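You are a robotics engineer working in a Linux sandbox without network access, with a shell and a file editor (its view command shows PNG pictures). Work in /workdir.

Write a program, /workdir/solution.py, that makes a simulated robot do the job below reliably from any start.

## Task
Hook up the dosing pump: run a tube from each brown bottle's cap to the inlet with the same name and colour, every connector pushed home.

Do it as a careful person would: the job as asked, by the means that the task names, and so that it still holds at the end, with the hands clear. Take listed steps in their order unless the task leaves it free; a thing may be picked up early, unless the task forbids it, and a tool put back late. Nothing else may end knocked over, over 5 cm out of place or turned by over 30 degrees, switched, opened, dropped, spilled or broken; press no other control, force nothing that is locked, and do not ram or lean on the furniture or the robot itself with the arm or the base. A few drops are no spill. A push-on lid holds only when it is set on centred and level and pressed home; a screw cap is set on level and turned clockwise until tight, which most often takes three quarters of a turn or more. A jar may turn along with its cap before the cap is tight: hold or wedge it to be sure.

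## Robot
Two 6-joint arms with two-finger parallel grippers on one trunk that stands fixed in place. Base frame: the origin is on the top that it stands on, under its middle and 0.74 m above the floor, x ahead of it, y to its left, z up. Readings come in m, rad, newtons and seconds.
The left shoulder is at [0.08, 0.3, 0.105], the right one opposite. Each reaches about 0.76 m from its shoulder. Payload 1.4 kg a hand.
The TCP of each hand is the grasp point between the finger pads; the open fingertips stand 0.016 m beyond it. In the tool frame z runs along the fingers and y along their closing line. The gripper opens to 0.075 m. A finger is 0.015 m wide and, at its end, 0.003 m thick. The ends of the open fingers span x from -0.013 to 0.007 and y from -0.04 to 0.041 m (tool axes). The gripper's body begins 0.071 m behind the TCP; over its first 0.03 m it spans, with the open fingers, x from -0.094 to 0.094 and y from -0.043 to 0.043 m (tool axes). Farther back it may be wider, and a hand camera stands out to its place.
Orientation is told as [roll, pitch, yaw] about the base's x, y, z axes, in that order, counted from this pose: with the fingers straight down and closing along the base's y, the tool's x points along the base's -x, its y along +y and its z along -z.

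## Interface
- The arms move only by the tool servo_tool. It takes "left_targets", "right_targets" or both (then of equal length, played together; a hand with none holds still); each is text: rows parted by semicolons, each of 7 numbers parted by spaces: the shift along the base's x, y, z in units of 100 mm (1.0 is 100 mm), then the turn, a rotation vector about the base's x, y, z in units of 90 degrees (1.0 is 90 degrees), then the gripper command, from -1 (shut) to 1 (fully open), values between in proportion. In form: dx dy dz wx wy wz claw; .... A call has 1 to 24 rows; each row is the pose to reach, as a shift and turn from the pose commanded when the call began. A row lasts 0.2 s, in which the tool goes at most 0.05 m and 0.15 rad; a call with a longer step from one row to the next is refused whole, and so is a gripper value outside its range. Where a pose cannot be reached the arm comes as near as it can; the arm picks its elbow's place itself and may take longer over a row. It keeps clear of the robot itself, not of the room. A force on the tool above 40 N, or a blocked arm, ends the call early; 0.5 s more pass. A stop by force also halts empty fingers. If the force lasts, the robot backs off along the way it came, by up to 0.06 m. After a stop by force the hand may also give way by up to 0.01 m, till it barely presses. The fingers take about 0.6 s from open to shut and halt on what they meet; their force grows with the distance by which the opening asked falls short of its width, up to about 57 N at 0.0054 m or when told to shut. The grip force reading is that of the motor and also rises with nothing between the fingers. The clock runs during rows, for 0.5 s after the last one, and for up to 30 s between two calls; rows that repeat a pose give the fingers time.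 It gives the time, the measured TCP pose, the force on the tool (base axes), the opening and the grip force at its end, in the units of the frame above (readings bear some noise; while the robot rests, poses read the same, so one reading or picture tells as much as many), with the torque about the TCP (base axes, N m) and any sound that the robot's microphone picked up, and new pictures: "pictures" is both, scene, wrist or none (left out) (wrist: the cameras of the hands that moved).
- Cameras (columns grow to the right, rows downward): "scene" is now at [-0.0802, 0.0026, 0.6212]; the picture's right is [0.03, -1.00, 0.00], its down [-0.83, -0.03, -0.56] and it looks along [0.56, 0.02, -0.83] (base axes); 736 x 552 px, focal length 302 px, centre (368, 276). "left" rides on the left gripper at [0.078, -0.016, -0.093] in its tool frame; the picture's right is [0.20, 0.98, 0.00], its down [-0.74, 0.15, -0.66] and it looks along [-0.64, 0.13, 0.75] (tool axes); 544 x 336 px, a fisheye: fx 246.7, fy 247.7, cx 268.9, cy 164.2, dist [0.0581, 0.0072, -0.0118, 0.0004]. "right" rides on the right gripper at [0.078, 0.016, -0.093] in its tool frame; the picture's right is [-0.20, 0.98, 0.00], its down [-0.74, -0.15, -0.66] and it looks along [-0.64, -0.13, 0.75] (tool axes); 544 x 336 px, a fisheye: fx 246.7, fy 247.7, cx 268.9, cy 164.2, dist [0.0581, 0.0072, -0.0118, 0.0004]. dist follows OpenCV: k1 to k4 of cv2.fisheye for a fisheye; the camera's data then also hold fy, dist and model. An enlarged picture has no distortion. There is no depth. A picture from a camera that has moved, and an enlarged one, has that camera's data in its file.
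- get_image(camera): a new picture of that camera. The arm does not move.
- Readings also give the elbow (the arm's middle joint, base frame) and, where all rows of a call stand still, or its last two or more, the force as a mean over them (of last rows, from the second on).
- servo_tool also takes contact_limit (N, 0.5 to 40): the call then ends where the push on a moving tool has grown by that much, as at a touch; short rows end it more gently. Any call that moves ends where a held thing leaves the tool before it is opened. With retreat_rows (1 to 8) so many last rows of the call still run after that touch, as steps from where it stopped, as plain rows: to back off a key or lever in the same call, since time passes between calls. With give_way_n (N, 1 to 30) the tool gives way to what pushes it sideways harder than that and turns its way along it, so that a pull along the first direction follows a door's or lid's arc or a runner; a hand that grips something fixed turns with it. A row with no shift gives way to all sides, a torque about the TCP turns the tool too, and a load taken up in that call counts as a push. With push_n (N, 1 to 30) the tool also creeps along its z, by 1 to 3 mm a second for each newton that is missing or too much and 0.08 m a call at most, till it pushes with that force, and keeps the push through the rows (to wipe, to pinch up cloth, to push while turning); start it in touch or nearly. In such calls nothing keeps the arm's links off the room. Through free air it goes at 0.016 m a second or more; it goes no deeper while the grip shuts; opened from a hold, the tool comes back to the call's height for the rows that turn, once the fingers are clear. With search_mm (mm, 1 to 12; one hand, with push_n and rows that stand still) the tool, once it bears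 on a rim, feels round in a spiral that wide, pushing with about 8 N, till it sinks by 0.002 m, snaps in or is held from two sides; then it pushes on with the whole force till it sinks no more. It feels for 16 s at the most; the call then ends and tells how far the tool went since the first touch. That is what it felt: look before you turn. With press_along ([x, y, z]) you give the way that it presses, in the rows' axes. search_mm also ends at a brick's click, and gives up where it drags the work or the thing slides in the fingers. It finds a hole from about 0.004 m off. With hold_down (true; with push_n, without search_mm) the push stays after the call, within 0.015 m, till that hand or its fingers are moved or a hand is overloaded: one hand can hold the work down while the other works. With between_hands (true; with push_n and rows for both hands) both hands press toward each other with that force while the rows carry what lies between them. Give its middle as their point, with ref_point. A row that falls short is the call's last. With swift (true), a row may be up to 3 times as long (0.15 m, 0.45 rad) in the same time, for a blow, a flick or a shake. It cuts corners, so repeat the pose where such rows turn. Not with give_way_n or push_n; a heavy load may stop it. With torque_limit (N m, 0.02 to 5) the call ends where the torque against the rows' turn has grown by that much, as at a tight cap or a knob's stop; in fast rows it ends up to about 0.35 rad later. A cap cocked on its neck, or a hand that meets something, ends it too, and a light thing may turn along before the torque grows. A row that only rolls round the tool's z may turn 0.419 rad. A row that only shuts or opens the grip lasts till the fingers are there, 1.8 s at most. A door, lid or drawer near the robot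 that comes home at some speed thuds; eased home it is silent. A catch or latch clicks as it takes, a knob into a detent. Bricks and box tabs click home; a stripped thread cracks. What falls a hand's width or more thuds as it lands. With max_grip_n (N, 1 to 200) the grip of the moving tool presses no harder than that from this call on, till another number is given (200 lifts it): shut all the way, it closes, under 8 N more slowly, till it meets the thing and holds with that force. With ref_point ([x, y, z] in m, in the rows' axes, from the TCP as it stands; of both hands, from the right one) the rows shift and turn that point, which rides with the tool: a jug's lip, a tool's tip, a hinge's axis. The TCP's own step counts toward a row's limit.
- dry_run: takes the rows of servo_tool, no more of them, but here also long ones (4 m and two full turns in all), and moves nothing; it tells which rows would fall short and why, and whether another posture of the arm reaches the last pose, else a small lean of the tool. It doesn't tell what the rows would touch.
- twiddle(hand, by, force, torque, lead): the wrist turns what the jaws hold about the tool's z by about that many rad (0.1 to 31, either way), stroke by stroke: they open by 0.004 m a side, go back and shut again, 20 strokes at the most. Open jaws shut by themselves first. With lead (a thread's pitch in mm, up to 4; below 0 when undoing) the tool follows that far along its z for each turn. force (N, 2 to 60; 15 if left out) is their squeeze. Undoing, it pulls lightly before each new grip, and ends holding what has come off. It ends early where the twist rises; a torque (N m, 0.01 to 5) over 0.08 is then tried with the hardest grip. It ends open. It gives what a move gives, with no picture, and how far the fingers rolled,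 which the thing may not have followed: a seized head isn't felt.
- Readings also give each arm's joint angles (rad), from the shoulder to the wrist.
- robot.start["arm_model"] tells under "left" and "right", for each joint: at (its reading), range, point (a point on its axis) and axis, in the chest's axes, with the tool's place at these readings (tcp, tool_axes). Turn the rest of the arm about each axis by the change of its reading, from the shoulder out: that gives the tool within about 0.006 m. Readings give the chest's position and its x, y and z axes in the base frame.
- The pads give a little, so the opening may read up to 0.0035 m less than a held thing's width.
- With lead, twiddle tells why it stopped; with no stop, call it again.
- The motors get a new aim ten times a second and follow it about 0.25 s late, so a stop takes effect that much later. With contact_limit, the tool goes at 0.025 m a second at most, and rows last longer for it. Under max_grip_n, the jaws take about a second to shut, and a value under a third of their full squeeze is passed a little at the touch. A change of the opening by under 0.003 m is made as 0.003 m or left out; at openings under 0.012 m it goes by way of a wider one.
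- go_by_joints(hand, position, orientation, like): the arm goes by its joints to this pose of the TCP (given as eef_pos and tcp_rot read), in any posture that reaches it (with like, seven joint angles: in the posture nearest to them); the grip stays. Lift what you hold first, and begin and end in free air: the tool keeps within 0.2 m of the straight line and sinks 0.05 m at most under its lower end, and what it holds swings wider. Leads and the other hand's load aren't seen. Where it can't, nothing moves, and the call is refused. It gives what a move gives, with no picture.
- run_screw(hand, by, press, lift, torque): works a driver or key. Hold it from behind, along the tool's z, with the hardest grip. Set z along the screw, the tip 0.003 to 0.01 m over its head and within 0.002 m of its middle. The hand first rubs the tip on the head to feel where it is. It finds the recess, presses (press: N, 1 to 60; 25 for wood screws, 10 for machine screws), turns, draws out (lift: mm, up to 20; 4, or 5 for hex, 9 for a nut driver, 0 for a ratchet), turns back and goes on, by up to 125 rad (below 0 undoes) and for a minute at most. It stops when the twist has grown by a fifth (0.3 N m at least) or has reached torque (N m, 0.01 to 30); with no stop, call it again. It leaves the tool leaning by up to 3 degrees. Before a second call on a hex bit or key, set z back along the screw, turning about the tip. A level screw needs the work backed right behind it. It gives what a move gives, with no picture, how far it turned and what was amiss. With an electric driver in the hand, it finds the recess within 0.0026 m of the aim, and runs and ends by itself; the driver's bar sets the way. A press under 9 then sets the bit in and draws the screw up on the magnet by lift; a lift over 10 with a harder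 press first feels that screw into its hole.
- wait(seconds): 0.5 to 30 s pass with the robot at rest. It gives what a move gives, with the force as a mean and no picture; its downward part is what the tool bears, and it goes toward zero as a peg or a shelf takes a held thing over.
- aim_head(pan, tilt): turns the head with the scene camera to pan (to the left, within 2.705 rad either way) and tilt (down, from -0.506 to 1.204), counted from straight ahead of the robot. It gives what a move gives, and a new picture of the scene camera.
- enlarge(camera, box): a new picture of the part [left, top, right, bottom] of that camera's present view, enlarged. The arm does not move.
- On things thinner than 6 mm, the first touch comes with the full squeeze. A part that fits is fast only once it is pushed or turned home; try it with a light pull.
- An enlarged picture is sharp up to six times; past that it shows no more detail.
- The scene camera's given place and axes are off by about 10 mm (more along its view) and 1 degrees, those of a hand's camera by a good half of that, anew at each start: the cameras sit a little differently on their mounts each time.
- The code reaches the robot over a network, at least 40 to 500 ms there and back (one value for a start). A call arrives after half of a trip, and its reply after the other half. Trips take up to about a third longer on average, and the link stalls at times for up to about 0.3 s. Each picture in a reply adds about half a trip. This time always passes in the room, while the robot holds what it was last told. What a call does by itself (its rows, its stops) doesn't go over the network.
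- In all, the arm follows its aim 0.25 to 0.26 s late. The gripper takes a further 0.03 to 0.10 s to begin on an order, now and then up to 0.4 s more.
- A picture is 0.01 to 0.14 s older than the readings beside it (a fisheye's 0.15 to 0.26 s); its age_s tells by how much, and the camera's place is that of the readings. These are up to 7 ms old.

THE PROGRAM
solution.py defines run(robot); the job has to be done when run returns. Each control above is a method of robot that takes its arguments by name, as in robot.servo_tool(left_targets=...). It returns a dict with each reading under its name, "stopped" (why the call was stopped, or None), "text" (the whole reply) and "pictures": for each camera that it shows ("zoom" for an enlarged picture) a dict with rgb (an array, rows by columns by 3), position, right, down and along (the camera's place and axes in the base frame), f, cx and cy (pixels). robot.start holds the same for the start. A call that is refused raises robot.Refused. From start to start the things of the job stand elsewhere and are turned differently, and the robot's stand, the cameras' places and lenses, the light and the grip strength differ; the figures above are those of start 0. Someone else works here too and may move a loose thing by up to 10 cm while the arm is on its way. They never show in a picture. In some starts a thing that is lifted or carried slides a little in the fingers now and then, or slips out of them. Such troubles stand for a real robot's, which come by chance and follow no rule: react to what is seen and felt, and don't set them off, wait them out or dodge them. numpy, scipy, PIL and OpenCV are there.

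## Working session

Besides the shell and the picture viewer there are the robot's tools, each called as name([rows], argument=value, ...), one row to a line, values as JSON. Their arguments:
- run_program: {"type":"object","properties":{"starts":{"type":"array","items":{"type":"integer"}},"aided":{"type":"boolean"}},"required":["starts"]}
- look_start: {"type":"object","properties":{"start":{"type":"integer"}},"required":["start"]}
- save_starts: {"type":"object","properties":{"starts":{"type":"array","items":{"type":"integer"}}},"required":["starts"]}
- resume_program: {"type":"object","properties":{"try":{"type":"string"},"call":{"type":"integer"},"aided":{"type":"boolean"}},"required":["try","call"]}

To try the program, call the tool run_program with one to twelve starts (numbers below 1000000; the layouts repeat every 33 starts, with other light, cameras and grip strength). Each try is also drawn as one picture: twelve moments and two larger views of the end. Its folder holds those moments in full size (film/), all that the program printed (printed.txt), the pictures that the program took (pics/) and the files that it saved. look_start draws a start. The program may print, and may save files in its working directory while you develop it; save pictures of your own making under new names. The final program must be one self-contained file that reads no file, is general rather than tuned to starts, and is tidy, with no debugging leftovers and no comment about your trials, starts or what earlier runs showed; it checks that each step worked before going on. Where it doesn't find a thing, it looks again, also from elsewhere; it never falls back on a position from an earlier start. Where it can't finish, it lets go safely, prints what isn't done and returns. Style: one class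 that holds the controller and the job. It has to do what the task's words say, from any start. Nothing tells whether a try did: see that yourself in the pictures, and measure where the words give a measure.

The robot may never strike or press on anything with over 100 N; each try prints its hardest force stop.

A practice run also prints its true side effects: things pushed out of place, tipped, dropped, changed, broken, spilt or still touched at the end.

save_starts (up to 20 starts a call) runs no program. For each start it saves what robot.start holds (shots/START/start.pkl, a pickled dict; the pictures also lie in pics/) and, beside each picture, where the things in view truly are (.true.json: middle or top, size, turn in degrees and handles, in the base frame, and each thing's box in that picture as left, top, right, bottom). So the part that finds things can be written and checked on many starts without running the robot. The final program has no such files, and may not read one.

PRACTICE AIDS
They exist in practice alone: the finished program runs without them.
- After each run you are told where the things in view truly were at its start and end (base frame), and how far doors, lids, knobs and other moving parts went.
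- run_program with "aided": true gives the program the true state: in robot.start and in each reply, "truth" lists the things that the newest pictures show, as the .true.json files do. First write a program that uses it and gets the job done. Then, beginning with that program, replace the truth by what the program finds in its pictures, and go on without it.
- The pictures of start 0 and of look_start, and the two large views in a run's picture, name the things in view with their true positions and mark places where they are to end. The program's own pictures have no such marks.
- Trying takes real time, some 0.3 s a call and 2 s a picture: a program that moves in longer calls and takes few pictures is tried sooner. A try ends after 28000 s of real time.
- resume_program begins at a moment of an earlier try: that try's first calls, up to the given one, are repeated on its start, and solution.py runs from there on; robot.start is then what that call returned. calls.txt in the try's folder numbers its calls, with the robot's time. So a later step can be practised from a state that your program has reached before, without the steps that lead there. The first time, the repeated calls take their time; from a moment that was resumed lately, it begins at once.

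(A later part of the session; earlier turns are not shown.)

```bash
cd /workdir; wc -l src/*.py dev.py; cat src/0_head.py; cat src/7_plug.py
```

```text
   91 src/0_head.py
   77 src/1_math.py
  161 src/2_move.py
  240 src/3_see.py
   61 src/4_see2.py
  172 src/5_survey.py
  172 src/6_pick.py
  222 src/7_plug.py
  131 src/8_job.py
  131 dev.py
 1458 total
"""Hooks up the dosing pump: one tube from each bottle's cap to the inlet of the same colour.

Each hand takes one end of a tube, swings the connector round in its fingers against a bottle rack
until the spigot points along the fingers, and pushes it into its socket until it snaps.
"""
import re
from itertools import combinations

import cv2
import numpy as np
from scipy import ndimage
from scipy.optimize import least_squares, linear_sum_assignment
from scipy.signal import fftconvolve
from scipy.spatial import ConvexHull
from scipy.spatial.transform import Rotation

HANDS = ("left", "right")
SIDE = {"left": 1, "right": -1}
OTHER = {"left": "right", "right": "left"}
AHEAD, LEFT, UP = np.eye(3)
FLAT = np.array([1.0, 1.0, 0.0])
TCP = np.zeros(3)
FINGERS_DOWN = np.diag([-1.0, 1.0, -1.0])

# The arm: base yaw, shoulder, elbow, wrist pitch, wrist swing, roll.
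SHOULDER = (0.02, 0.105)
UPPER_ARM, FOREARM, FOREARM_BEND, WRIST = 0.2641, 0.2522, 0.2402, 0.074
TCP_OFFSET = np.array([0.044, 0.0, 0.1663])
JOINT_LOW = np.array([-2.583, -1.536, 0.035, -1.536, -1.536, -2.059])
JOINT_HIGH = np.array([2.583, 2.059, 3.054, 1.536, 1.536, 2.059])
JOINT_MARGIN = 0.05
JOINT_STIFFNESS = np.array([78.0, 78.0, 75.0, 9.0, 9.0, 5.0])

# The hand in its tool frame; its shape as balls (x, y, z, radius), for a finger with y from its pad.
FULL_OPENING = 0.075
FINGER_APEX = np.array([-0.005, 0.0, 0.016])
FINGER_CORNER = np.array([0.007, 0.0, 0.016])
FINGER_BALLS = np.array([(-0.003, 0.0, 0.012, 0.004), (0.004, 0.003, 0.0, 0.004), (0.002, 0.005, -0.015, 0.006),
                         (0.0, 0.008, -0.032, 0.008), (-0.002, 0.013, -0.05, 0.011), (-0.016, 0.003, 0.0, 0.004),
                         (-0.03, 0.005, -0.016, 0.006), (-0.046, 0.008, -0.035, 0.008),
                         (-0.066, 0.011, -0.052, 0.01), (-0.084, 0.013, -0.06, 0.011)])
BODY_BALLS = np.array([(x, y, -0.076, 0.013) for x in (-0.082, -0.056, -0.03, -0.003) for y in (-0.031, 0.031)]
                      + [(-0.044, 0.0, z, 0.031) for z in (-0.1, -0.13, -0.16)] + [(-0.082, 0.0, -0.097, 0.014)])
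CAMERA_BALLS = np.array([(0.086, 0.018, -0.103, 0.019)] + [(x, 0.14 * x + 0.006, -0.112, 0.009)
                                                           for x in (0.0, 0.02, 0.04, 0.06)])

# A connector as (place along its axis, radius): spigot, barrel with taper, sleeve.
CONNECTOR = (((0.018, 0.00143), (0.017, 0.00193), (0.009, 0.00193)),
             ((0.009, 0.00594), (-0.008, 0.00594), (-0.011, 0.0032)),
             ((-0.011, 0.0032), (-0.018, 0.0028)))
SPIGOT_TIP, BARREL_FACE, BARREL_RADIUS = 0.018, 0.009, 0.006
TUBE_SPAN = 0.494
# Round a socket: the radii of its pale middle and its coloured field; its circles as (radius, depth, what is beyond).
SOCKET_PATTERN = {"cap": (0.0026, 0.005, 0.016), "inlet": (0.009, 0.0125, 0.017)}
SOCKET_CIRCLES = {"cap": ((0.0024, 0.0, "lighter"), (0.0031, 0.0, "coloured")),
                  "inlet": ((0.0024, 0.0, "lighter"), (0.0107, 0.0003, "coloured"))}
SOCKET_HEIGHT = {"cap": 0.104, "inlet": 0.078}
RACK_HALF_DEPTH = 0.043

# The angle between the fingers and the spigot when a connector is taken from the table.
PICK_ANGLE = np.radians(62)
# Below this height a hand that turns or travels could get its camera under a plugged tube.
TRAVEL_HEIGHT = 0.17
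PICK_OFFSET, SWING_RADIUS, SWING_DEPTH = 0.003, 0.024, 0.004
EDGE_AXES = Rotation.from_rotvec(-0.44 * LEFT).as_matrix() @ FINGERS_DOWN


class PumpHookup:
    """The controller of both arms and the job that they do.

    A mishap that a later step can make good raises InterruptedError; RuntimeError ends the job.
    """

    def __init__(self, robot):
        self.robot = robot
        self.now = robot.start
        self.sounds = ""
        self.opening = dict.fromkeys(HANDS, FULL_OPENING)
        self.held = dict.fromkeys(HANDS)
        self.lens = {hand: np.zeros(3) for hand in HANDS}
        self.bias = {hand: np.zeros(3) for hand in HANDS}
        self.mount = {hand: self.in_tool_frame(self.camera_of(robot.start["pictures"][hand]), *self.pose(hand))
                      for hand in HANDS}
        self.head = None
        self.sockets, self.pairs, self.obstacles = [], [], []
        self.lying, self.spare, self.misses = [], [], []
        self.edge = {}
        self.lost_at = {hand: self.where(hand) for hand in HANDS}
        self.row = 0.0
        self.middle = 0.0

    # ---------------------------------------------------------------- swinging a connector round

    def wanted_angle(self, hand, socket):
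        """Close to its base an arm has room only for a spigot nearly along the fingers; far off it must lean."""
        distance = np.linalg.norm((socket["place"] - self.arm_base(hand))[:2])
        return np.radians(np.interp(distance, (0.115, 0.16, 0.22, 0.44), (9, 16, 20, 27)))

    def draw_in(self, hand, aim, place, point, force):
        """Leads a point of the tool to a place at the bench's edge, pushing inward; returns the new command."""
        q = self.reach(hand, place, EDGE_AXES, point)
        q = q + self.yielding(hand, q, point, -force * AHEAD)
        stopped = self.play({hand: [aim, q]}, pace=0.25, rest=2)
        if stopped:
            raise InterruptedError(stopped)
        return q

    def feel_edge(self, hand, point):
        """Draws a point of the tool inward on its level till it stalls at the bench's edge; returns the command."""
        aim, place = self.joints(hand), self.where(hand, point)
        for _ in range(10):
            aim = self.draw_in(hand, aim, place, point, 1.5)
            advance, place[0] = place[0] - self.where(hand, point)[0], self.where(hand, point)[0]
            if advance < 0.003:
                return aim
        raise InterruptedError(f"the {hand} hand does not feel the bench's edge")

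    def swing(self, hand, spot, angle):
        """Hooks the spigot behind the bench's edge and draws it in, so that it turns in a loose grip to this angle."""
        held = self.held[hand]
        tip, pivot = held["tip"], held["tip"] - SWING_RADIUS * held["axis"]
        self.settle(hand, spot + [-0.012, 0.0, 0.01], EDGE_AXES, tip, 0.003)
        self.bear_down(hand, spot + [-0.012, 0.0, -0.012], EDGE_AXES, tip)
        level = min(self.where(hand, tip)[2], spot[2] + 0.004) - SWING_DEPTH
        self.go({hand: [self.reach(hand, spot * FLAT + [ahead, 0.0, level + 0.011], EDGE_AXES, tip)
                        for ahead in (-0.012, 0.014)]}, pace=0.5)
        for ahead in (0.014, 0.012, 0.01):
            self.go({hand: [self.reach(hand, spot * FLAT + [ahead, 0.0, level], EDGE_AXES, tip)]}, pace=0.4, rest=1)
        aim = self.feel_edge(hand, tip)
        foot, force = np.r_[self.where(hand, tip)[:2], level], 1.2
        goal = foot - SWING_RADIUS * EDGE_AXES @ [np.sin(angle), 0.0, np.cos(angle)]
        place = goal + (foot - self.where(hand, tip))[2] * UP
        self.rocked(held["angle"], self.where(hand, tip) - foot)
        self.grip(hand, 0.0, max_grip_n=1)
        for _ in range(8):
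            aim = self.draw_in(hand, aim, place, pivot, force)
            p, R = self.pose(hand)
            x, _, z = R.T @ (foot - p) - pivot
            left = np.arctan2(x, z) - angle
            self.rocked(left + angle, self.where(hand, pivot) - goal)
            if left < 0.04:
                break
            force += min(2.5 * left, 0.6)
            place[2] += 0.6 * (goal - self.where(hand, pivot))[2]
        self.grip(hand, 0.0, max_grip_n=200)

    def ready_connector(self, hand, socket, tether):
        """Swings the held connector to the angle that its socket needs, or finds it in need of a better grip."""
        held, wanted = self.held[hand], self.wanted_angle(hand, socket)
        y = tether["place"][1] if tether["plugged"] else self.middle + 0.26 * SIDE[hand]
        spot = self.free_spot([self.edge[hand] - 0.012], y + np.array([0.0, 0.015, -0.015, 0.03, -0.03]))
        spot += self.bias[hand] + 0.012 * AHEAD
        self.travel(hand, self.reach(hand, spot + TRAVEL_HEIGHT * UP, EDGE_AXES))
        for attempt in range(5):
            for height in (0.05, 0.08):
                self.go({hand: [self.reach(hand, spot + [0.015, 0.0, height], EDGE_AXES)]}, pace=0.6, rest=1)
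                sits = self.inspect(hand) and held["middle"][0] > -0.0085 and 0.011 < held["middle"][2] < 0.018
                if sits:
                    break
            held["swung"] = held["proper"] = sits and -0.3 < held["angle"] - wanted < 0.07
            if held["swung"] or not sits or attempt == 4 or held["angle"] < wanted:
                return
            self.swing(hand, spot, wanted - 0.04)

    # ---------------------------------------------------------------- plugging in

    def plug_axes(self, hand, azimuth, normal):
        """Tool axes that point the held spigot into a hole, with the camera toward this azimuth."""
        axis = self.held[hand]["axis"]
        across = self.unit(np.cross(axis, AHEAD))
        beside = self.unit(np.cross(-normal, self.heading(azimuth)))
        return np.c_[-normal, beside, np.cross(-normal, beside)] @ np.array([axis, across, np.cross(axis, across)])

    def plug_azimuth(self, hand, socket):
        """The way to face that leaves the joints, the bench and the robot itself the most room for the push."""
        tip, options = self.held[hand]["tip"], []
        for azimuth in np.radians(np.arange(120, 241, 10)):
            R = self.plug_axes(hand, azimuth, UP)
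            p = socket["place"] - 0.009 * UP - R @ tip
            q = self.joints_for(hand, p + self.bias[hand] + 0.012 * UP, R)
            if self.joint_room(q) > -0.03:
                loaded = q + self.yielding(hand, q, tip, -26 * UP)
                room = self.clearance(hand, p + 0.012 * UP, R, 0.03)
                score = (min(self.joint_room(q), 0.2) + 10 * min(room, 0.012)
                         - 2 * np.linalg.norm(self.chain(hand, loaded)[0] - p) - 0.03 * abs(azimuth - np.pi)
                         - 0.05 * sum(abs(azimuth - tried) < 0.25 for tried in socket["tried"]))
                options.append((score, azimuth, q, loaded))
        options.sort(key=lambda option: -option[0])
        reached = []
        for _, azimuth, q, loaded in options:
            track = [self.chain(hand, x)[:2] for x in (*np.linspace(self.joints(hand), q, 5), loaded)]
            track.append((track[4][0] - [0.018, 0.0, 0.02], track[4][1]))
            text = self.call("dry_run", **{hand + "_targets": self.rows(hand, track)})["text"]
            if not re.search(r"short: row [\d, ]*5", text):
                if "body" not in text:
                    return azimuth
                reached.append(azimuth)
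        return next(iter(reached + [option[1] for option in options]), None)

    def press(self, hand, aim, R, force):
        """One step toward pressing the spigot down with this force, the tool kept at R; returns the new command."""
        J = self.jacobian(hand, self.joints(hand), self.held[hand]["tip"])
        twist = np.r_[0, 0, 0, 0.7 * self.turn_of(R @ self.pose(hand)[1].T)]
        step = (1.1 * J[:3].T @ (self.force(hand) - force * UP) / JOINT_STIFFNESS
                + np.linalg.solve(J.T @ J + 1e-4 * np.eye(6), J.T @ twist))
        stopped = self.play({hand: [aim, aim + step]}, pace=0.35, rest=2)
        return self.joints(hand) if stopped else aim + step

    def locate(self, hand, socket, hole, span):
        """Sights the hole; returns it as the readings will tell it once the spigot is there, and its seen axis."""
        seen = self.sight(hand, socket, hole, span)
        if seen is None:
            return None
        tip = self.where(hand, self.held[hand]["tip"])
        return tip + self.turn(np.cross(seen[1], UP)) @ (seen[0] - tip), seen[1]

    def align(self, hand, socket, azimuth):
        """Finds the hole from ever nearer; a touch just beyond it tells how far the spigot reaches."""
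        held, hole, normal = self.held[hand], socket["place"] + self.bias[hand], UP
        beyond = -0.008 * self.heading(azimuth)
        for offset, span in ((0.045 * UP, 0.055), (0.018 * UP, 0.028), (0.008 * UP + beyond, 0.025)):
            R = self.plug_axes(hand, azimuth, normal)
            self.settle(hand, hole + offset, R, held["tip"], offset[2] / 8)
            if span > 0.04 and self.inspect(hand) and held["angle"] > self.wanted_angle(hand, socket) + 0.14:
                held["swung"] = False
                return None
            seen = self.locate(hand, socket, hole, span)
            if not seen:
                return None
            hole, normal = seen[0], self.unit(normal + seen[1] * 3)
        seen = self.bear_down(hand, hole - 0.01 * UP + beyond, R, held["tip"]) and self.sight(hand, socket, hole, 0.025)
        if not seen:
            return None
        lens = self.mount[hand]["place"] + self.lens[hand]
        eye, tip = self.where(hand, lens), self.where(hand, held["tip"])
        held["tip"] = lens + (held["tip"] - lens) * ((seen[0] - eye) @ normal) / ((tip - eye) @ normal)
        return seen[0], self.plug_axes(hand, azimuth, normal)

    def set_on(self, hand, spot, R):
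        """Lowers the spigot into the mouth of a hole, making up for how the arm drifts; tells whether it is there."""
        tip, drift = self.held[hand]["tip"], np.zeros(3)
        for _ in range(6):
            self.settle(hand, spot - drift + 0.003 * UP, R, tip, 0.0005)
            misses = []
            for place in (spot - drift - 0.002 * UP, spot - 0.0025 * UP, spot - 0.003 * UP):
                self.go({hand: [self.reach(hand, place, R, tip)]}, pace=0.5, rest=1)
                misses.append((self.where(hand, tip) - spot) * FLAT)
                if np.linalg.norm(misses[-1]) < 0.0009:
                    return True
                if self.force(hand)[2] > 3:
                    break
            drift = np.clip(drift + 0.6 * misses[0], -0.003, 0.003)
            self.shift(hand, 0.005 * UP)
        return False

    def push_home(self, hand, R):
        """Pushes with growing force till the connector snaps in or proves to stand on the rim, and eases off."""
        tip, q = self.held[hand]["tip"], self.joints(hand)
        aim, rim = q + self.yielding(hand, q, tip, -self.force(hand)), self.where(hand, tip)[2]
        self.sounds = ""
        for force in (6, 11, 15, 18, 21, 24, 27, 30, 33):
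            aim = self.press(hand, aim, R, force)
            if "snap" in self.sounds or (force >= 18 and rim - self.where(hand, tip)[2] < 0.0035):
                break
        for _ in range(7):
            if self.force(hand)[2] > 3.5:
                aim = self.press(hand, aim, R, max(self.force(hand)[2] - 8, 1))
        return "snap" in self.sounds

    def insert(self, hand, socket, hole, R):
        """Sets the spigot on the hole and pushes it home; where it meets the rim, it tries again."""
        tip, rim = self.held[hand]["tip"], self.where(hand, self.held[hand]["tip"])[2]
        for _ in range(2):
            self.shift(hand, (rim + 0.01 - self.where(hand, tip)[2]) * UP)
            self.settle(hand, hole * FLAT + (rim + 0.006) * UP, R, tip)
            seen = self.locate(hand, socket, hole, 0.025)
            if not seen:
                return False
            hole = seen[0]
            if self.set_on(hand, hole * FLAT + rim * UP, R) and self.push_home(hand, R):
                return True
        return False

    def plug(self, hand, socket):
        """Plugs the held connector into a socket, from above the tubes that are there, and draws the hand back."""
        held, inlet = self.held[hand], socket["kind"] == "inlet"
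        if inlet:
            self.follow_pump()
        place = socket["place"] + self.bias[hand]
        way_in = ([0.15, 0.0, 0.16], [0.02, 0.0, 0.16], [0.0, 0.0, 0.07]) if inlet else (
            [0.08, -0.03 * SIDE[hand], 0.08], [0.02, 0.0, 0.07])
        self.travel(hand, self.upright(hand, place + way_in[0] + 0.02 * UP, -AHEAD))
        azimuth = self.plug_azimuth(hand, socket)
        if azimuth is None:
            held["proper"] = False
            return
        socket["tried"].append(azimuth)
        path = [self.reach(hand, place + offset, self.plug_axes(hand, azimuth, UP), held["tip"]) for offset in way_in]
        self.go({hand: path}, pace=0.7)
        try:
            aligned = self.align(hand, socket, azimuth)
            if aligned and self.insert(hand, socket, *aligned):
                socket["plugged"], self.held[hand] = True, None
                self.grip(hand, 0.03)
            elif len(socket["tried"]) % 3 == 0:
                held["proper"] = False
        finally:
            self.shift(hand, 0.025 * UP, pace=0.4)
            if inlet and not self.held[hand]:
                self.rise([hand], 0.31)
            else:
                self.go({hand: path[::-1]}, pace=0.7)
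```

```bash
cd /workdir; cat src/1_math.py src/2_move.py; cat dev.py
```

```text
    # ---------------------------------------------------------------- geometry

    @staticmethod
    def unit(v):
        return np.asarray(v, float) / np.linalg.norm(v)

    @staticmethod
    def turn(vector):
        return Rotation.from_rotvec(vector).as_matrix()

    @staticmethod
    def turn_of(R):
        return Rotation.from_matrix(R).as_rotvec()

    @staticmethod
    def heading(angle):
        return np.array([np.cos(angle), np.sin(angle), 0.0])

    @staticmethod
    def grip_axes(axis, camera_side, angle):
        """Tool axes that hold a spigot along `axis`, at `angle` from the fingers."""
        z = np.cos(angle) * axis - np.sin(angle) * camera_side
        x = np.sin(angle) * axis + np.cos(angle) * camera_side
        return np.c_[x, np.cross(z, x), z]

    @staticmethod
    def arm_base(hand):
        return np.array([0.06, 0.3 * SIDE[hand], 0.0])

    def joints_for(self, hand, p, R):
        """Closed-form inverse kinematics; NaN where the pose is out of reach."""
        w = p - R @ TCP_OFFSET - self.arm_base(hand)
        yaw = np.arctan2(w[1], w[0])
        out, left = self.heading(yaw), self.heading(yaw + np.pi / 2)
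        x, z = R[:, 0], R[:, 2]
        pitch = np.arctan2(-z[2], z @ out)
        under = -np.sin(pitch) * out - np.cos(pitch) * UP
        roll = np.arctan2(x @ np.cross(z, under), x @ under)
        a = w @ out - WRIST * np.cos(pitch) - SHOULDER[0]
        b = w[2] + WRIST * np.sin(pitch) - SHOULDER[1]
        d = np.hypot(a, b)
        if not abs(UPPER_ARM - FOREARM) < d < UPPER_ARM + FOREARM:
            return np.full(6, np.nan)
        shoulder = np.arctan2(a, b) - np.arccos((UPPER_ARM**2 + d * d - FOREARM**2) / (2 * UPPER_ARM * d))
        elbow = np.pi + FOREARM_BEND - np.arccos((UPPER_ARM**2 + FOREARM**2 - d * d) / (2 * UPPER_ARM * FOREARM))
        wrist = (pitch - shoulder - elbow + 1.5 * np.pi) % (2 * np.pi) - np.pi
        return np.array([yaw, shoulder, elbow, wrist, np.arcsin(np.clip(z @ left, -1, 1)), roll])

    def chain(self, hand, q):
        """The TCP's pose and each joint's place and axis."""
        out, left = self.heading(q[0]), self.heading(q[0] + np.pi / 2)
        pitches = np.cumsum([q[1] - np.pi / 2, q[2] - FOREARM_BEND, q[3] + FOREARM_BEND, np.pi / 2])
        upper, fore, link, under = (np.cos(a) * out - np.sin(a) * UP for a in pitches)
        base = self.arm_base(hand)
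        shoulder = base + SHOULDER[0] * out + SHOULDER[1] * UP
        elbow = shoulder + UPPER_ARM * upper
        pitch_joint = elbow + FOREARM * fore
        wrist = pitch_joint + WRIST * link
        z = np.cos(q[4]) * link + np.sin(q[4]) * left
        x = np.cos(q[5]) * under + np.sin(q[5]) * np.cross(z, under)
        R = np.c_[x, np.cross(z, x), z]
        places = np.array([base, shoulder, elbow, pitch_joint, wrist, wrist])
        return wrist + R @ TCP_OFFSET, R, places, np.array([UP, left, left, left, -under, z])

    def jacobian(self, hand, q, point):
        """Motion of a point that is given in the tool frame, per joint."""
        p, R, places, axes = self.chain(hand, q)
        return np.vstack([np.cross(axes, p + R @ point - places).T, axes.T])

    def yielding(self, hand, q, point, force):
        """How far the soft joints must be led for that point to press with this force."""
        return self.jacobian(hand, q, point)[:3].T @ force / JOINT_STIFFNESS

    @staticmethod
    def joint_room(q):
        return -1.0 if np.isnan(q).any() else min((q - JOINT_LOW).min(), (JOINT_HIGH - q).min())

    # ---------------------------------------------------------------- moving

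    def call(self, control, **arguments):
        reply = getattr(self.robot, control)(**arguments)
        if "left_eef_pos" in reply:
            self.now = reply
        self.sounds += " ".join(line for line in reply["text"].splitlines() if line.startswith("heard"))
        return reply

    def pose(self, hand):
        R = Rotation.from_euler("xyz", self.now[hand + "_tcp_rot"]).as_matrix() @ FINGERS_DOWN
        return np.array(self.now[hand + "_eef_pos"]), R

    def where(self, hand, point=TCP):
        p, R = self.pose(hand)
        return p + R @ point

    def joints(self, hand):
        return self.joints_for(hand, *self.pose(hand))

    def force(self, hand):
        return np.array(self.now[hand + "_wrist_force"])

    def rows(self, hand, track):
        """The poses of a track as rows, counted from its first pose."""
        p0, R0 = track[0]
        claw = 2 * self.opening[hand] / FULL_OPENING - 1
        rows = (np.r_[(p - p0) * 10, self.turn_of(R @ R0.T) / (np.pi / 2), claw] for p, R in track[1:])
        return ";".join(" ".join(f"{x:.5f}" for x in row) for row in rows)

    def play(self, paths, pace=1.0, rest=0, **options):
        """Runs through joint waypoints; each path begins where its arm's command stands. Tells why it stopped."""
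        self.check_holds(paths, "")
        tracks = {hand: [self.chain(hand, path[0])[:2]] for hand, path in paths.items()}
        for leg in range(max(map(len, paths.values())) - 1):
            ends = {hand: (path[min(leg, len(path) - 1)], path[min(leg + 1, len(path) - 1)])
                    for hand, path in paths.items()}
            count = 1
            for hand, (a, b) in ends.items():
                for q in np.linspace(a, b, 5):
                    speed = self.jacobian(hand, q, TCP) @ (b - a) / pace
                    count = max(count, np.linalg.norm(speed[:3]) / 0.04, np.linalg.norm(speed[3:]) / 0.12)
            for hand, (a, b) in ends.items():
                tracks[hand] += [self.chain(hand, q)[:2] for q in np.linspace(a, b, int(np.ceil(count)) + 1)[1:]]
        for track in tracks.values():
            track += track[-1:] * rest
        for first in range(0, min(map(len, tracks.values())) - 1, 24):
            rows = {hand + "_targets": self.rows(hand, track[first:first + 25]) for hand, track in tracks.items()}
            stopped = self.call("servo_tool", **rows, **options)["stopped"]
            self.check_holds(paths, stopped or "")
            if stopped:
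                return stopped
        return None

    def has_barrel(self, hand):
        return 0.008 < self.now[hand + "_width"] < 0.0128

    def check_holds(self, hands, stopped):
        """Opens a hand whose connector is gone, so that it does not drag the tube along."""
        for hand in hands:
            if self.held[hand] and (f"{hand} hand): the held thing left" in stopped or not self.has_barrel(hand)):
                self.held[hand], self.lost_at[hand] = None, self.where(hand)
                self.grip(hand, 0.03, max_grip_n=200)
                raise InterruptedError(f"the {hand} hand has lost its connector")

    def go(self, goals, **options):
        """Takes each hand from where it is through its joint waypoints; tells of a touch that was asked for."""
        stopped = self.play({hand: [self.joints(hand), *path] for hand, path in goals.items()}, **options)
        if stopped and "contact_limit" not in options:
            raise InterruptedError(stopped)
        return bool(stopped)

    def reach(self, hand, place, R, point=TCP):
        """Joints that bring a point of the tool to a place, with the hand leaning outward as far as it must."""
        across = self.unit(np.cross(place - self.arm_base(hand), UP))
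        for lean in np.arange(0, 1.9, 0.02):
            leaned = self.turn(lean * across) @ R
            q = self.joints_for(hand, place - leaned @ point, leaned)
            if q[3] < JOINT_HIGH[3] - JOINT_MARGIN:
                return np.clip(q, JOINT_LOW + JOINT_MARGIN, JOINT_HIGH - JOINT_MARGIN)
        raise RuntimeError(f"the {hand} hand cannot reach {place.round(2)}")

    def upright(self, hand, place, camera_side=None):
        """Joints for the fingers down at a place, with the camera toward the arm's base or as given."""
        if camera_side is None:
            camera_side = self.unit((self.arm_base(hand) - place) * FLAT)
        return self.reach(hand, place, self.grip_axes(-UP, camera_side, 0.0))

    def shift(self, hand, step, **options):
        p, R = self.pose(hand)
        return self.go({hand: [self.reach(hand, p + step * part, R) for part in (0.5, 1.0)]}, **options)

    def settle(self, hand, place, R, point=TCP, tolerance=0.001):
        """Goes to a pose and makes up for what the soft joints leave out; the height matters less."""
        for _ in range(8):
            self.go({hand: [self.reach(hand, place, R, point)]}, pace=0.5, rest=1)
            if np.linalg.norm(self.force(hand)) > 8:
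                raise InterruptedError(f"something is in the {hand} hand's way")
            if np.linalg.norm((self.where(hand, point) - place) * [1, 1, 0.3]) < tolerance:
                break

    def bear_down(self, hand, place, R, point):
        """Lowers a point of the tool toward a place till it bears lightly on something; tells whether it does."""
        for _ in range(10):
            if not self.go({hand: [self.reach(hand, place, R, point)]}, pace=0.08, contact_limit=3):
                break
            height = self.where(hand, point)[2]
            self.shift(hand, -0.002 * UP, rest=1)
            if height - self.where(hand, point)[2] < 0.001:
                return True
        return False

    def grip(self, hand, opening, **options):
        self.opening[hand] = opening
        self.go({hand: []}, rest=3, **options)

    def rise(self, hands, height=TRAVEL_HEIGHT):
        """Takes these hands straight up to where they can turn and travel."""
        low = {hand: self.pose(hand) for hand in hands if self.where(hand)[2] < height - 0.025}
        if low:
            self.go({hand: [self.reach(hand, p + UP * (height - p[2]) * part, R) for part in (0.2, 0.6, 1.0)]
                     for hand, (p, R) in low.items()}, pace=0.7)

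    def park(self, hands):
        """Swings these hands out to the sides, clear of the work and of the head's view."""
        self.rise(hands)
        goals = {hand: [np.array([0.9 * SIDE[hand], -0.1, 1.5, 1.0, 0.0, 0.0])] for hand in hands}
        if any(np.abs(goals[hand][0] - self.joints(hand)).max() > 0.1 for hand in hands):
            self.go(goals)

    def travel(self, hand, q, distance=0.235):
        """Takes a hand to these joints; the other parks or, with the tube, waits this far off on its own side."""
        other, goals = OTHER[hand], {hand: [q]}
        self.rise(HANDS)
        if self.held[other]:
            y = self.chain(hand, q)[0][1] + distance * SIDE[other]
            goals[other] = [self.upright(other, np.array([self.row + 0.19, y, TRAVEL_HEIGHT - 0.01]),
                                         self.heading(1.6 * SIDE[other]))]
        else:
            self.park([other])
        self.go(goals, pace=0.7)

    def clearance(self, hand, p, R, opening):
        """The least distance between the hand and what stands on the bench."""
        finger = FINGER_BALLS + [0, opening / 2, 0, 0]
        balls = np.vstack([finger, finger * [1, -1, 1, 1], BODY_BALLS, CAMERA_BALLS * [1, -SIDE[hand], 1, 1]])
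        return (self.distance_to_obstacles(p + balls[:, :3] @ R.T) - balls[:, 3]).min()

    def distance_to_obstacles(self, points):
        distances = []
        for middle, along, half, radius, top in self.obstacles:
            local = np.abs((points - middle) @ np.c_[along, np.cross(UP, along)]) - half
            aside = np.linalg.norm(np.maximum(local, 0), axis=1) + np.minimum(local.max(1), 0) - radius
            gaps = np.c_[aside, points[:, 2] - top]
            distances.append(np.linalg.norm(np.maximum(gaps, 0), axis=1) + np.minimum(gaps.max(1), 0))
        return np.min(distances, 0)

    @staticmethod
    def say(message):
        print(message)



# ================= development wrapper =================
import pickle, traceback, base64, time
np.set_printoptions(precision=4,suppress=True,linewidth=200)
ZOOMS=[]
WATCH=True
STATE=None
STOP_AFTER=None
def r1(x,n=1): return float(round(x,n))
def mm(v): return '('+' '.join('%.1f'%(x*1e3) for x in v)+')'
class Dev(PumpHookup):
    n=0; truth=None; steps=0; depth=0
    def log(s,*a): print('%4d %5.0f'%(s.n,s.now['time']),*a,file=s.out,flush=True)
    def say(s,m): s.log('SAY',m); print(m)
    def call(s,control,**k):
        r=super().call(control,**k)
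        s.n+=1
        if control=='enlarge':
            h=k['camera']; ZOOMS.append(dict(n=s.n,h=h,pose=None if h=='scene' else s.pose(h),lens=s.lens.get(h),width=s.now.get(h+'_width'),caller=[f.name for f in traceback.extract_stack() if f.name in ('sight','inspect','pick','survey','calibrate_lens','find_sockets','follow_pump','search','open_sockets')][-1:],pic={a:b for a,b in r['pictures']['zoom'].items() if a!='rgb'},truth=r.get('truth')))
            pickle.dump(ZOOMS,open('zooms.pkl','wb'))
        if r.get('truth'): s.truth=r['truth']
        if r.get('stopped') and 'as much as was asked' not in r['stopped']: s.log('STOP',r['stopped'][:140])
        for l in r['text'].splitlines():
            if l.startswith('heard') or 'short' in l or 'first touch' in l: s.log('   TXT',l.replace('hand out of reach, approached as far as the arm can','').replace('(1 is at the shoulder)','')[:150])
        if control=='servo_tool':
            f=[np.linalg.norm(s.force(h)) for h in HANDS]; w=[x.name for x in traceback.extract_stack()]
            if max(f)>6 and not {'press','swing'}&set(w): s.log('   FORCE',s.force('left'),s.force('right'),[x for x in w if x not in('call','play','go','run','step','hook_up','<module>','shift') and x[0]!='_' and 'run_' not in x][-3:])
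        return r
    def tc(s,place):
        C=[t for t in s.truth or [] if t['name']=='tube connector']
        if not C: return ''
        t=min(C,key=lambda t:np.linalg.norm(np.array(t['centre'])-place)); return 'true %s yaw %s tilt %s'%(mm(t['centre']),t['yaw'],t['tilt'])
    def survey(s,*a):
        m=super().survey(*a); s.log('survey',' '.join('%s%s%d/%.1f'%('*' if any(c is x for x in m) else '',mm(c['middle'][:2]),np.degrees(np.arctan2(c['axis'][1],c['axis'][0])),c['fit']) for c in s.lying)); return m
    def sight(s,hand,socket,guess,span):
        r=super().sight(hand,socket,guess,span); s.log('  sight',hand,socket['kind'],'guess',mm(guess),r and (mm(r[0]-guess),np.degrees(r[1][:2]).round(1).tolist())); return r
    def inspect(s,hand):
        r=super().inspect(hand); h=s.held[hand]; s.log('  inspect',hand,r,r and (mm(h['middle']),r1(np.degrees(h['angle'])),r1(np.degrees(h['axis'][1])),r1(h['fit'],2)),'w',s.now[hand+'_width']); return r
    def held_connector(s,cam):
        r=super().held_connector(cam)
        if not r or r['fit']<0.5: s.log('  poor held fit',r)
        return r
    def pick(s,hand,c,proper=True):
        g=s.best_grasp(hand,c,proper); s.log('pick',hand,mm(c['middle']),proper,'score %.4f open %.3f roll %.2f'%(g['score'],g['opening'],g['axes'][2,1]))
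        r=super().pick(hand,c,proper); s.log('  ->',r,'w',s.now[hand+'_width']); return r
    def grasp_pose(s,c,g):
        s.gp=super().grasp_pose(c,g); return s.gp
    def grip(s,hand,opening,**k):
        if k.get('max_grip_n')==200 and not opening and not s.held[hand]: s.log('  closing; apex off',mm(s.where(hand,FINGER_APEX)-s.gp[0]),'z %.1f'%((s.where(hand,FINGER_APEX)[2]-s.bias[hand][2])*1e3),'F',s.force(hand))
        super().grip(hand,opening,**k)
        if k.get('max_grip_n')==200 and not opening and not 0.008<s.now[hand+'_width']<0.0128:
            s.log('  bad width',s.now[hand+'_width'],s.now[hand+'_finger_force']); s.hand_view(hand,s.where(hand,FINGER_APEX),0.03)
    def rocked(s,a,d):
        h=s.swinging; s.log('    rocked %.0f'%np.degrees(a),mm(d),'F',s.force(h),'w',s.now[h+'_width'])
        if WATCH:
            k=dict(s.held[h]); s.inspect(h); s.held[h].update(k)
    def swing(s,hand,spot,angle):
        s.log('swing',hand,round(np.degrees(angle)),mm(spot)); s.swinging=hand
        try: super().swing(hand,spot,angle)
        finally: s.swinging=None
    def feel_edge(s,hand,point):
        n=s.n; r=super().feel_edge(hand,point); s.log('    felt',s.n-n,mm(s.where(hand,point)),'F',s.force(hand)); return r
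    def press(s,hand,aim,R,force):
        r=super().press(hand,aim,R,force)
        if s.held[hand]: s.log('    press %.0f'%force,'tip',mm(s.where(hand,s.held[hand]['tip'])-s.hole),'F',s.force(hand),'rot',np.degrees(s.turn_of(s.pose(hand)[1]@R.T)).round(1))
        return r
    def bear_down(s,hand,place,R,point):
        a=s.where(hand,point); r=super().bear_down(hand,place,R,point); s.log('    bear_down',r,'from',mm(a-place),'to',mm(s.where(hand,point)-place),'F',s.force(hand)); return r
    def align(s,hand,socket,az):
        r=super().align(hand,socket,az); h=s.held[hand]
        if r: s.hole=r[0]; s.log('  aligned; tip moved',mm(h['tip']-h['middle']-SPIGOT_TIP*h['axis']),'tip-hole',mm(s.where(hand,h['tip'])-r[0]),'q',s.joints(hand).round(2),s.tc(r[0]))
        return r
    def locate(s,hand,socket,hole,span):
        r=super().locate(hand,socket,hole,span)
        if r: s.spotted=r[0]
        if r and span<0.026: s.log('    tip-hole',mm(s.where(hand,s.held[hand]['tip'])-r[0]),s.tc(hole))
        return r
    def push_home(s,hand,R):
        s.hole=s.where(hand,s.held[hand]['tip']); s.log('    on hole',mm(s.hole-s.spotted),'F',s.force(hand)); return super().push_home(hand,R)
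    def insert(s,*a):
        r=super().insert(*a); s.log('  insert',r); return r
    def plug_azimuth(s,hand,socket):
        r=super().plug_azimuth(hand,socket); s.log('plug',hand,socket['kind'],mm(socket['place']),'az',r and round(np.degrees(r))); return r
    def lay_out(s,hand):
        r=super().lay_out(hand); s.log('lay_out',hand,mm(r[:2])); return r
    def search(s): super().search(); s.log('SAY search',[mm(c['middle'][:2]) for c in s.lying])
    def open_sockets(s):
        r=super().open_sockets(); w=[mm(c['place']) for c in r if c['plugged']]; s.log('SAY open' if w else 'open',w,len(r)); return r
    def follow_pump(s):
        a=[x['place'] for x in s.sockets[4:]]; super().follow_pump(); d=np.array([x['place'] for x in s.sockets[4:]])-a
        P=[(t['centre'],t['yaw']) for t in s.truth or [] if 'pump' in t['name']]
        s.log('SAY pump moved' if abs(d).max()>0.004 else '  pump',mm(d[0][:2]),mm(d[3][:2]),P)
    def set_on(s,hand,spot,R):
        s.trace=[]; s.tr=(hand,spot); r=super().set_on(hand,spot,R); s.log('    set_on',r,len(s.trace),' '.join(s.trace[-24:])); s.tr=None; return r
    def go(s,goals,**k):
        r=super().go(goals,**k)
        if getattr(s,'tr',None) and s.held[s.tr[0]]: s.trace.append('%.1f,%.1f,%.0f'%tuple(1e3*(s.where(s.tr[0],s.held[s.tr[0]]['tip'])-s.tr[1])))
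        return r
    def put_down(s,hand):
        if s.held[hand]: s.log('put_down',hand)
        super().put_down(hand)
    def share_a_tube(s):
        s.sharing=True; r=super().share_a_tube(); s.sharing=False; s.log('share',r); return r
    def shift(s,hand,step,**k):
        r=super().shift(hand,step,**k)
        if getattr(s,'sharing',0) and 'contact_limit' in k: s.log('  span %.3f'%np.linalg.norm(s.where('left')-s.where('right')),s.force('left'),s.force('right'))
        return r
    def find_edge(s,hand):
        super().find_edge(hand); s.log('edge',hand,round(s.edge[hand],4),'bias',mm(s.bias[hand]),'lens',mm(s.lens[hand]))
    def prepare(s):
        if STATE: return
        super().prepare(); s.log('pairs',[(mm(c['place']),mm(i['place']),round(np.degrees(c['hue']))) for c,i in s.pairs])
    def step(s,ends,pair):
        d={k:v for k,v in s.__dict__.items() if k not in('robot','now','out','truth')}
        small=lambda c:dict(c,rgb=np.broadcast_to(np.zeros(1,np.uint8),c['rgb'].shape).shape)
        d['mount']={h:small(c) for h,c in s.mount.items()}; d['head']=small(s.head)
        pickle.dump(d,open('state_%d.pkl'%s.n,'wb')); s.log('--- step',s.steps)
        if s.now['time']>1900: raise KeyboardInterrupt
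        if STOP_AFTER is not None and s.steps>=STOP_AFTER: raise KeyboardInterrupt
        s.steps+=1; s.tr=None; s.sharing=False
        super().step(ends,pair)
def run(robot):
    if STATE:
        s=Dev.__new__(Dev); s.__dict__.update(pickle.loads(base64.b64decode(STATE))); s.robot=robot; s.now=robot.start
        for c in list(s.mount.values())+[s.head]: c['rgb']=np.zeros(c['rgb'],np.uint8)
    else: s=Dev(robot)
    s.out=open('log.txt','w')
    try: s.run()
    except KeyboardInterrupt: print('stopped early')
    except Exception: s.log(traceback.format_exc()); print('CRASH')
```

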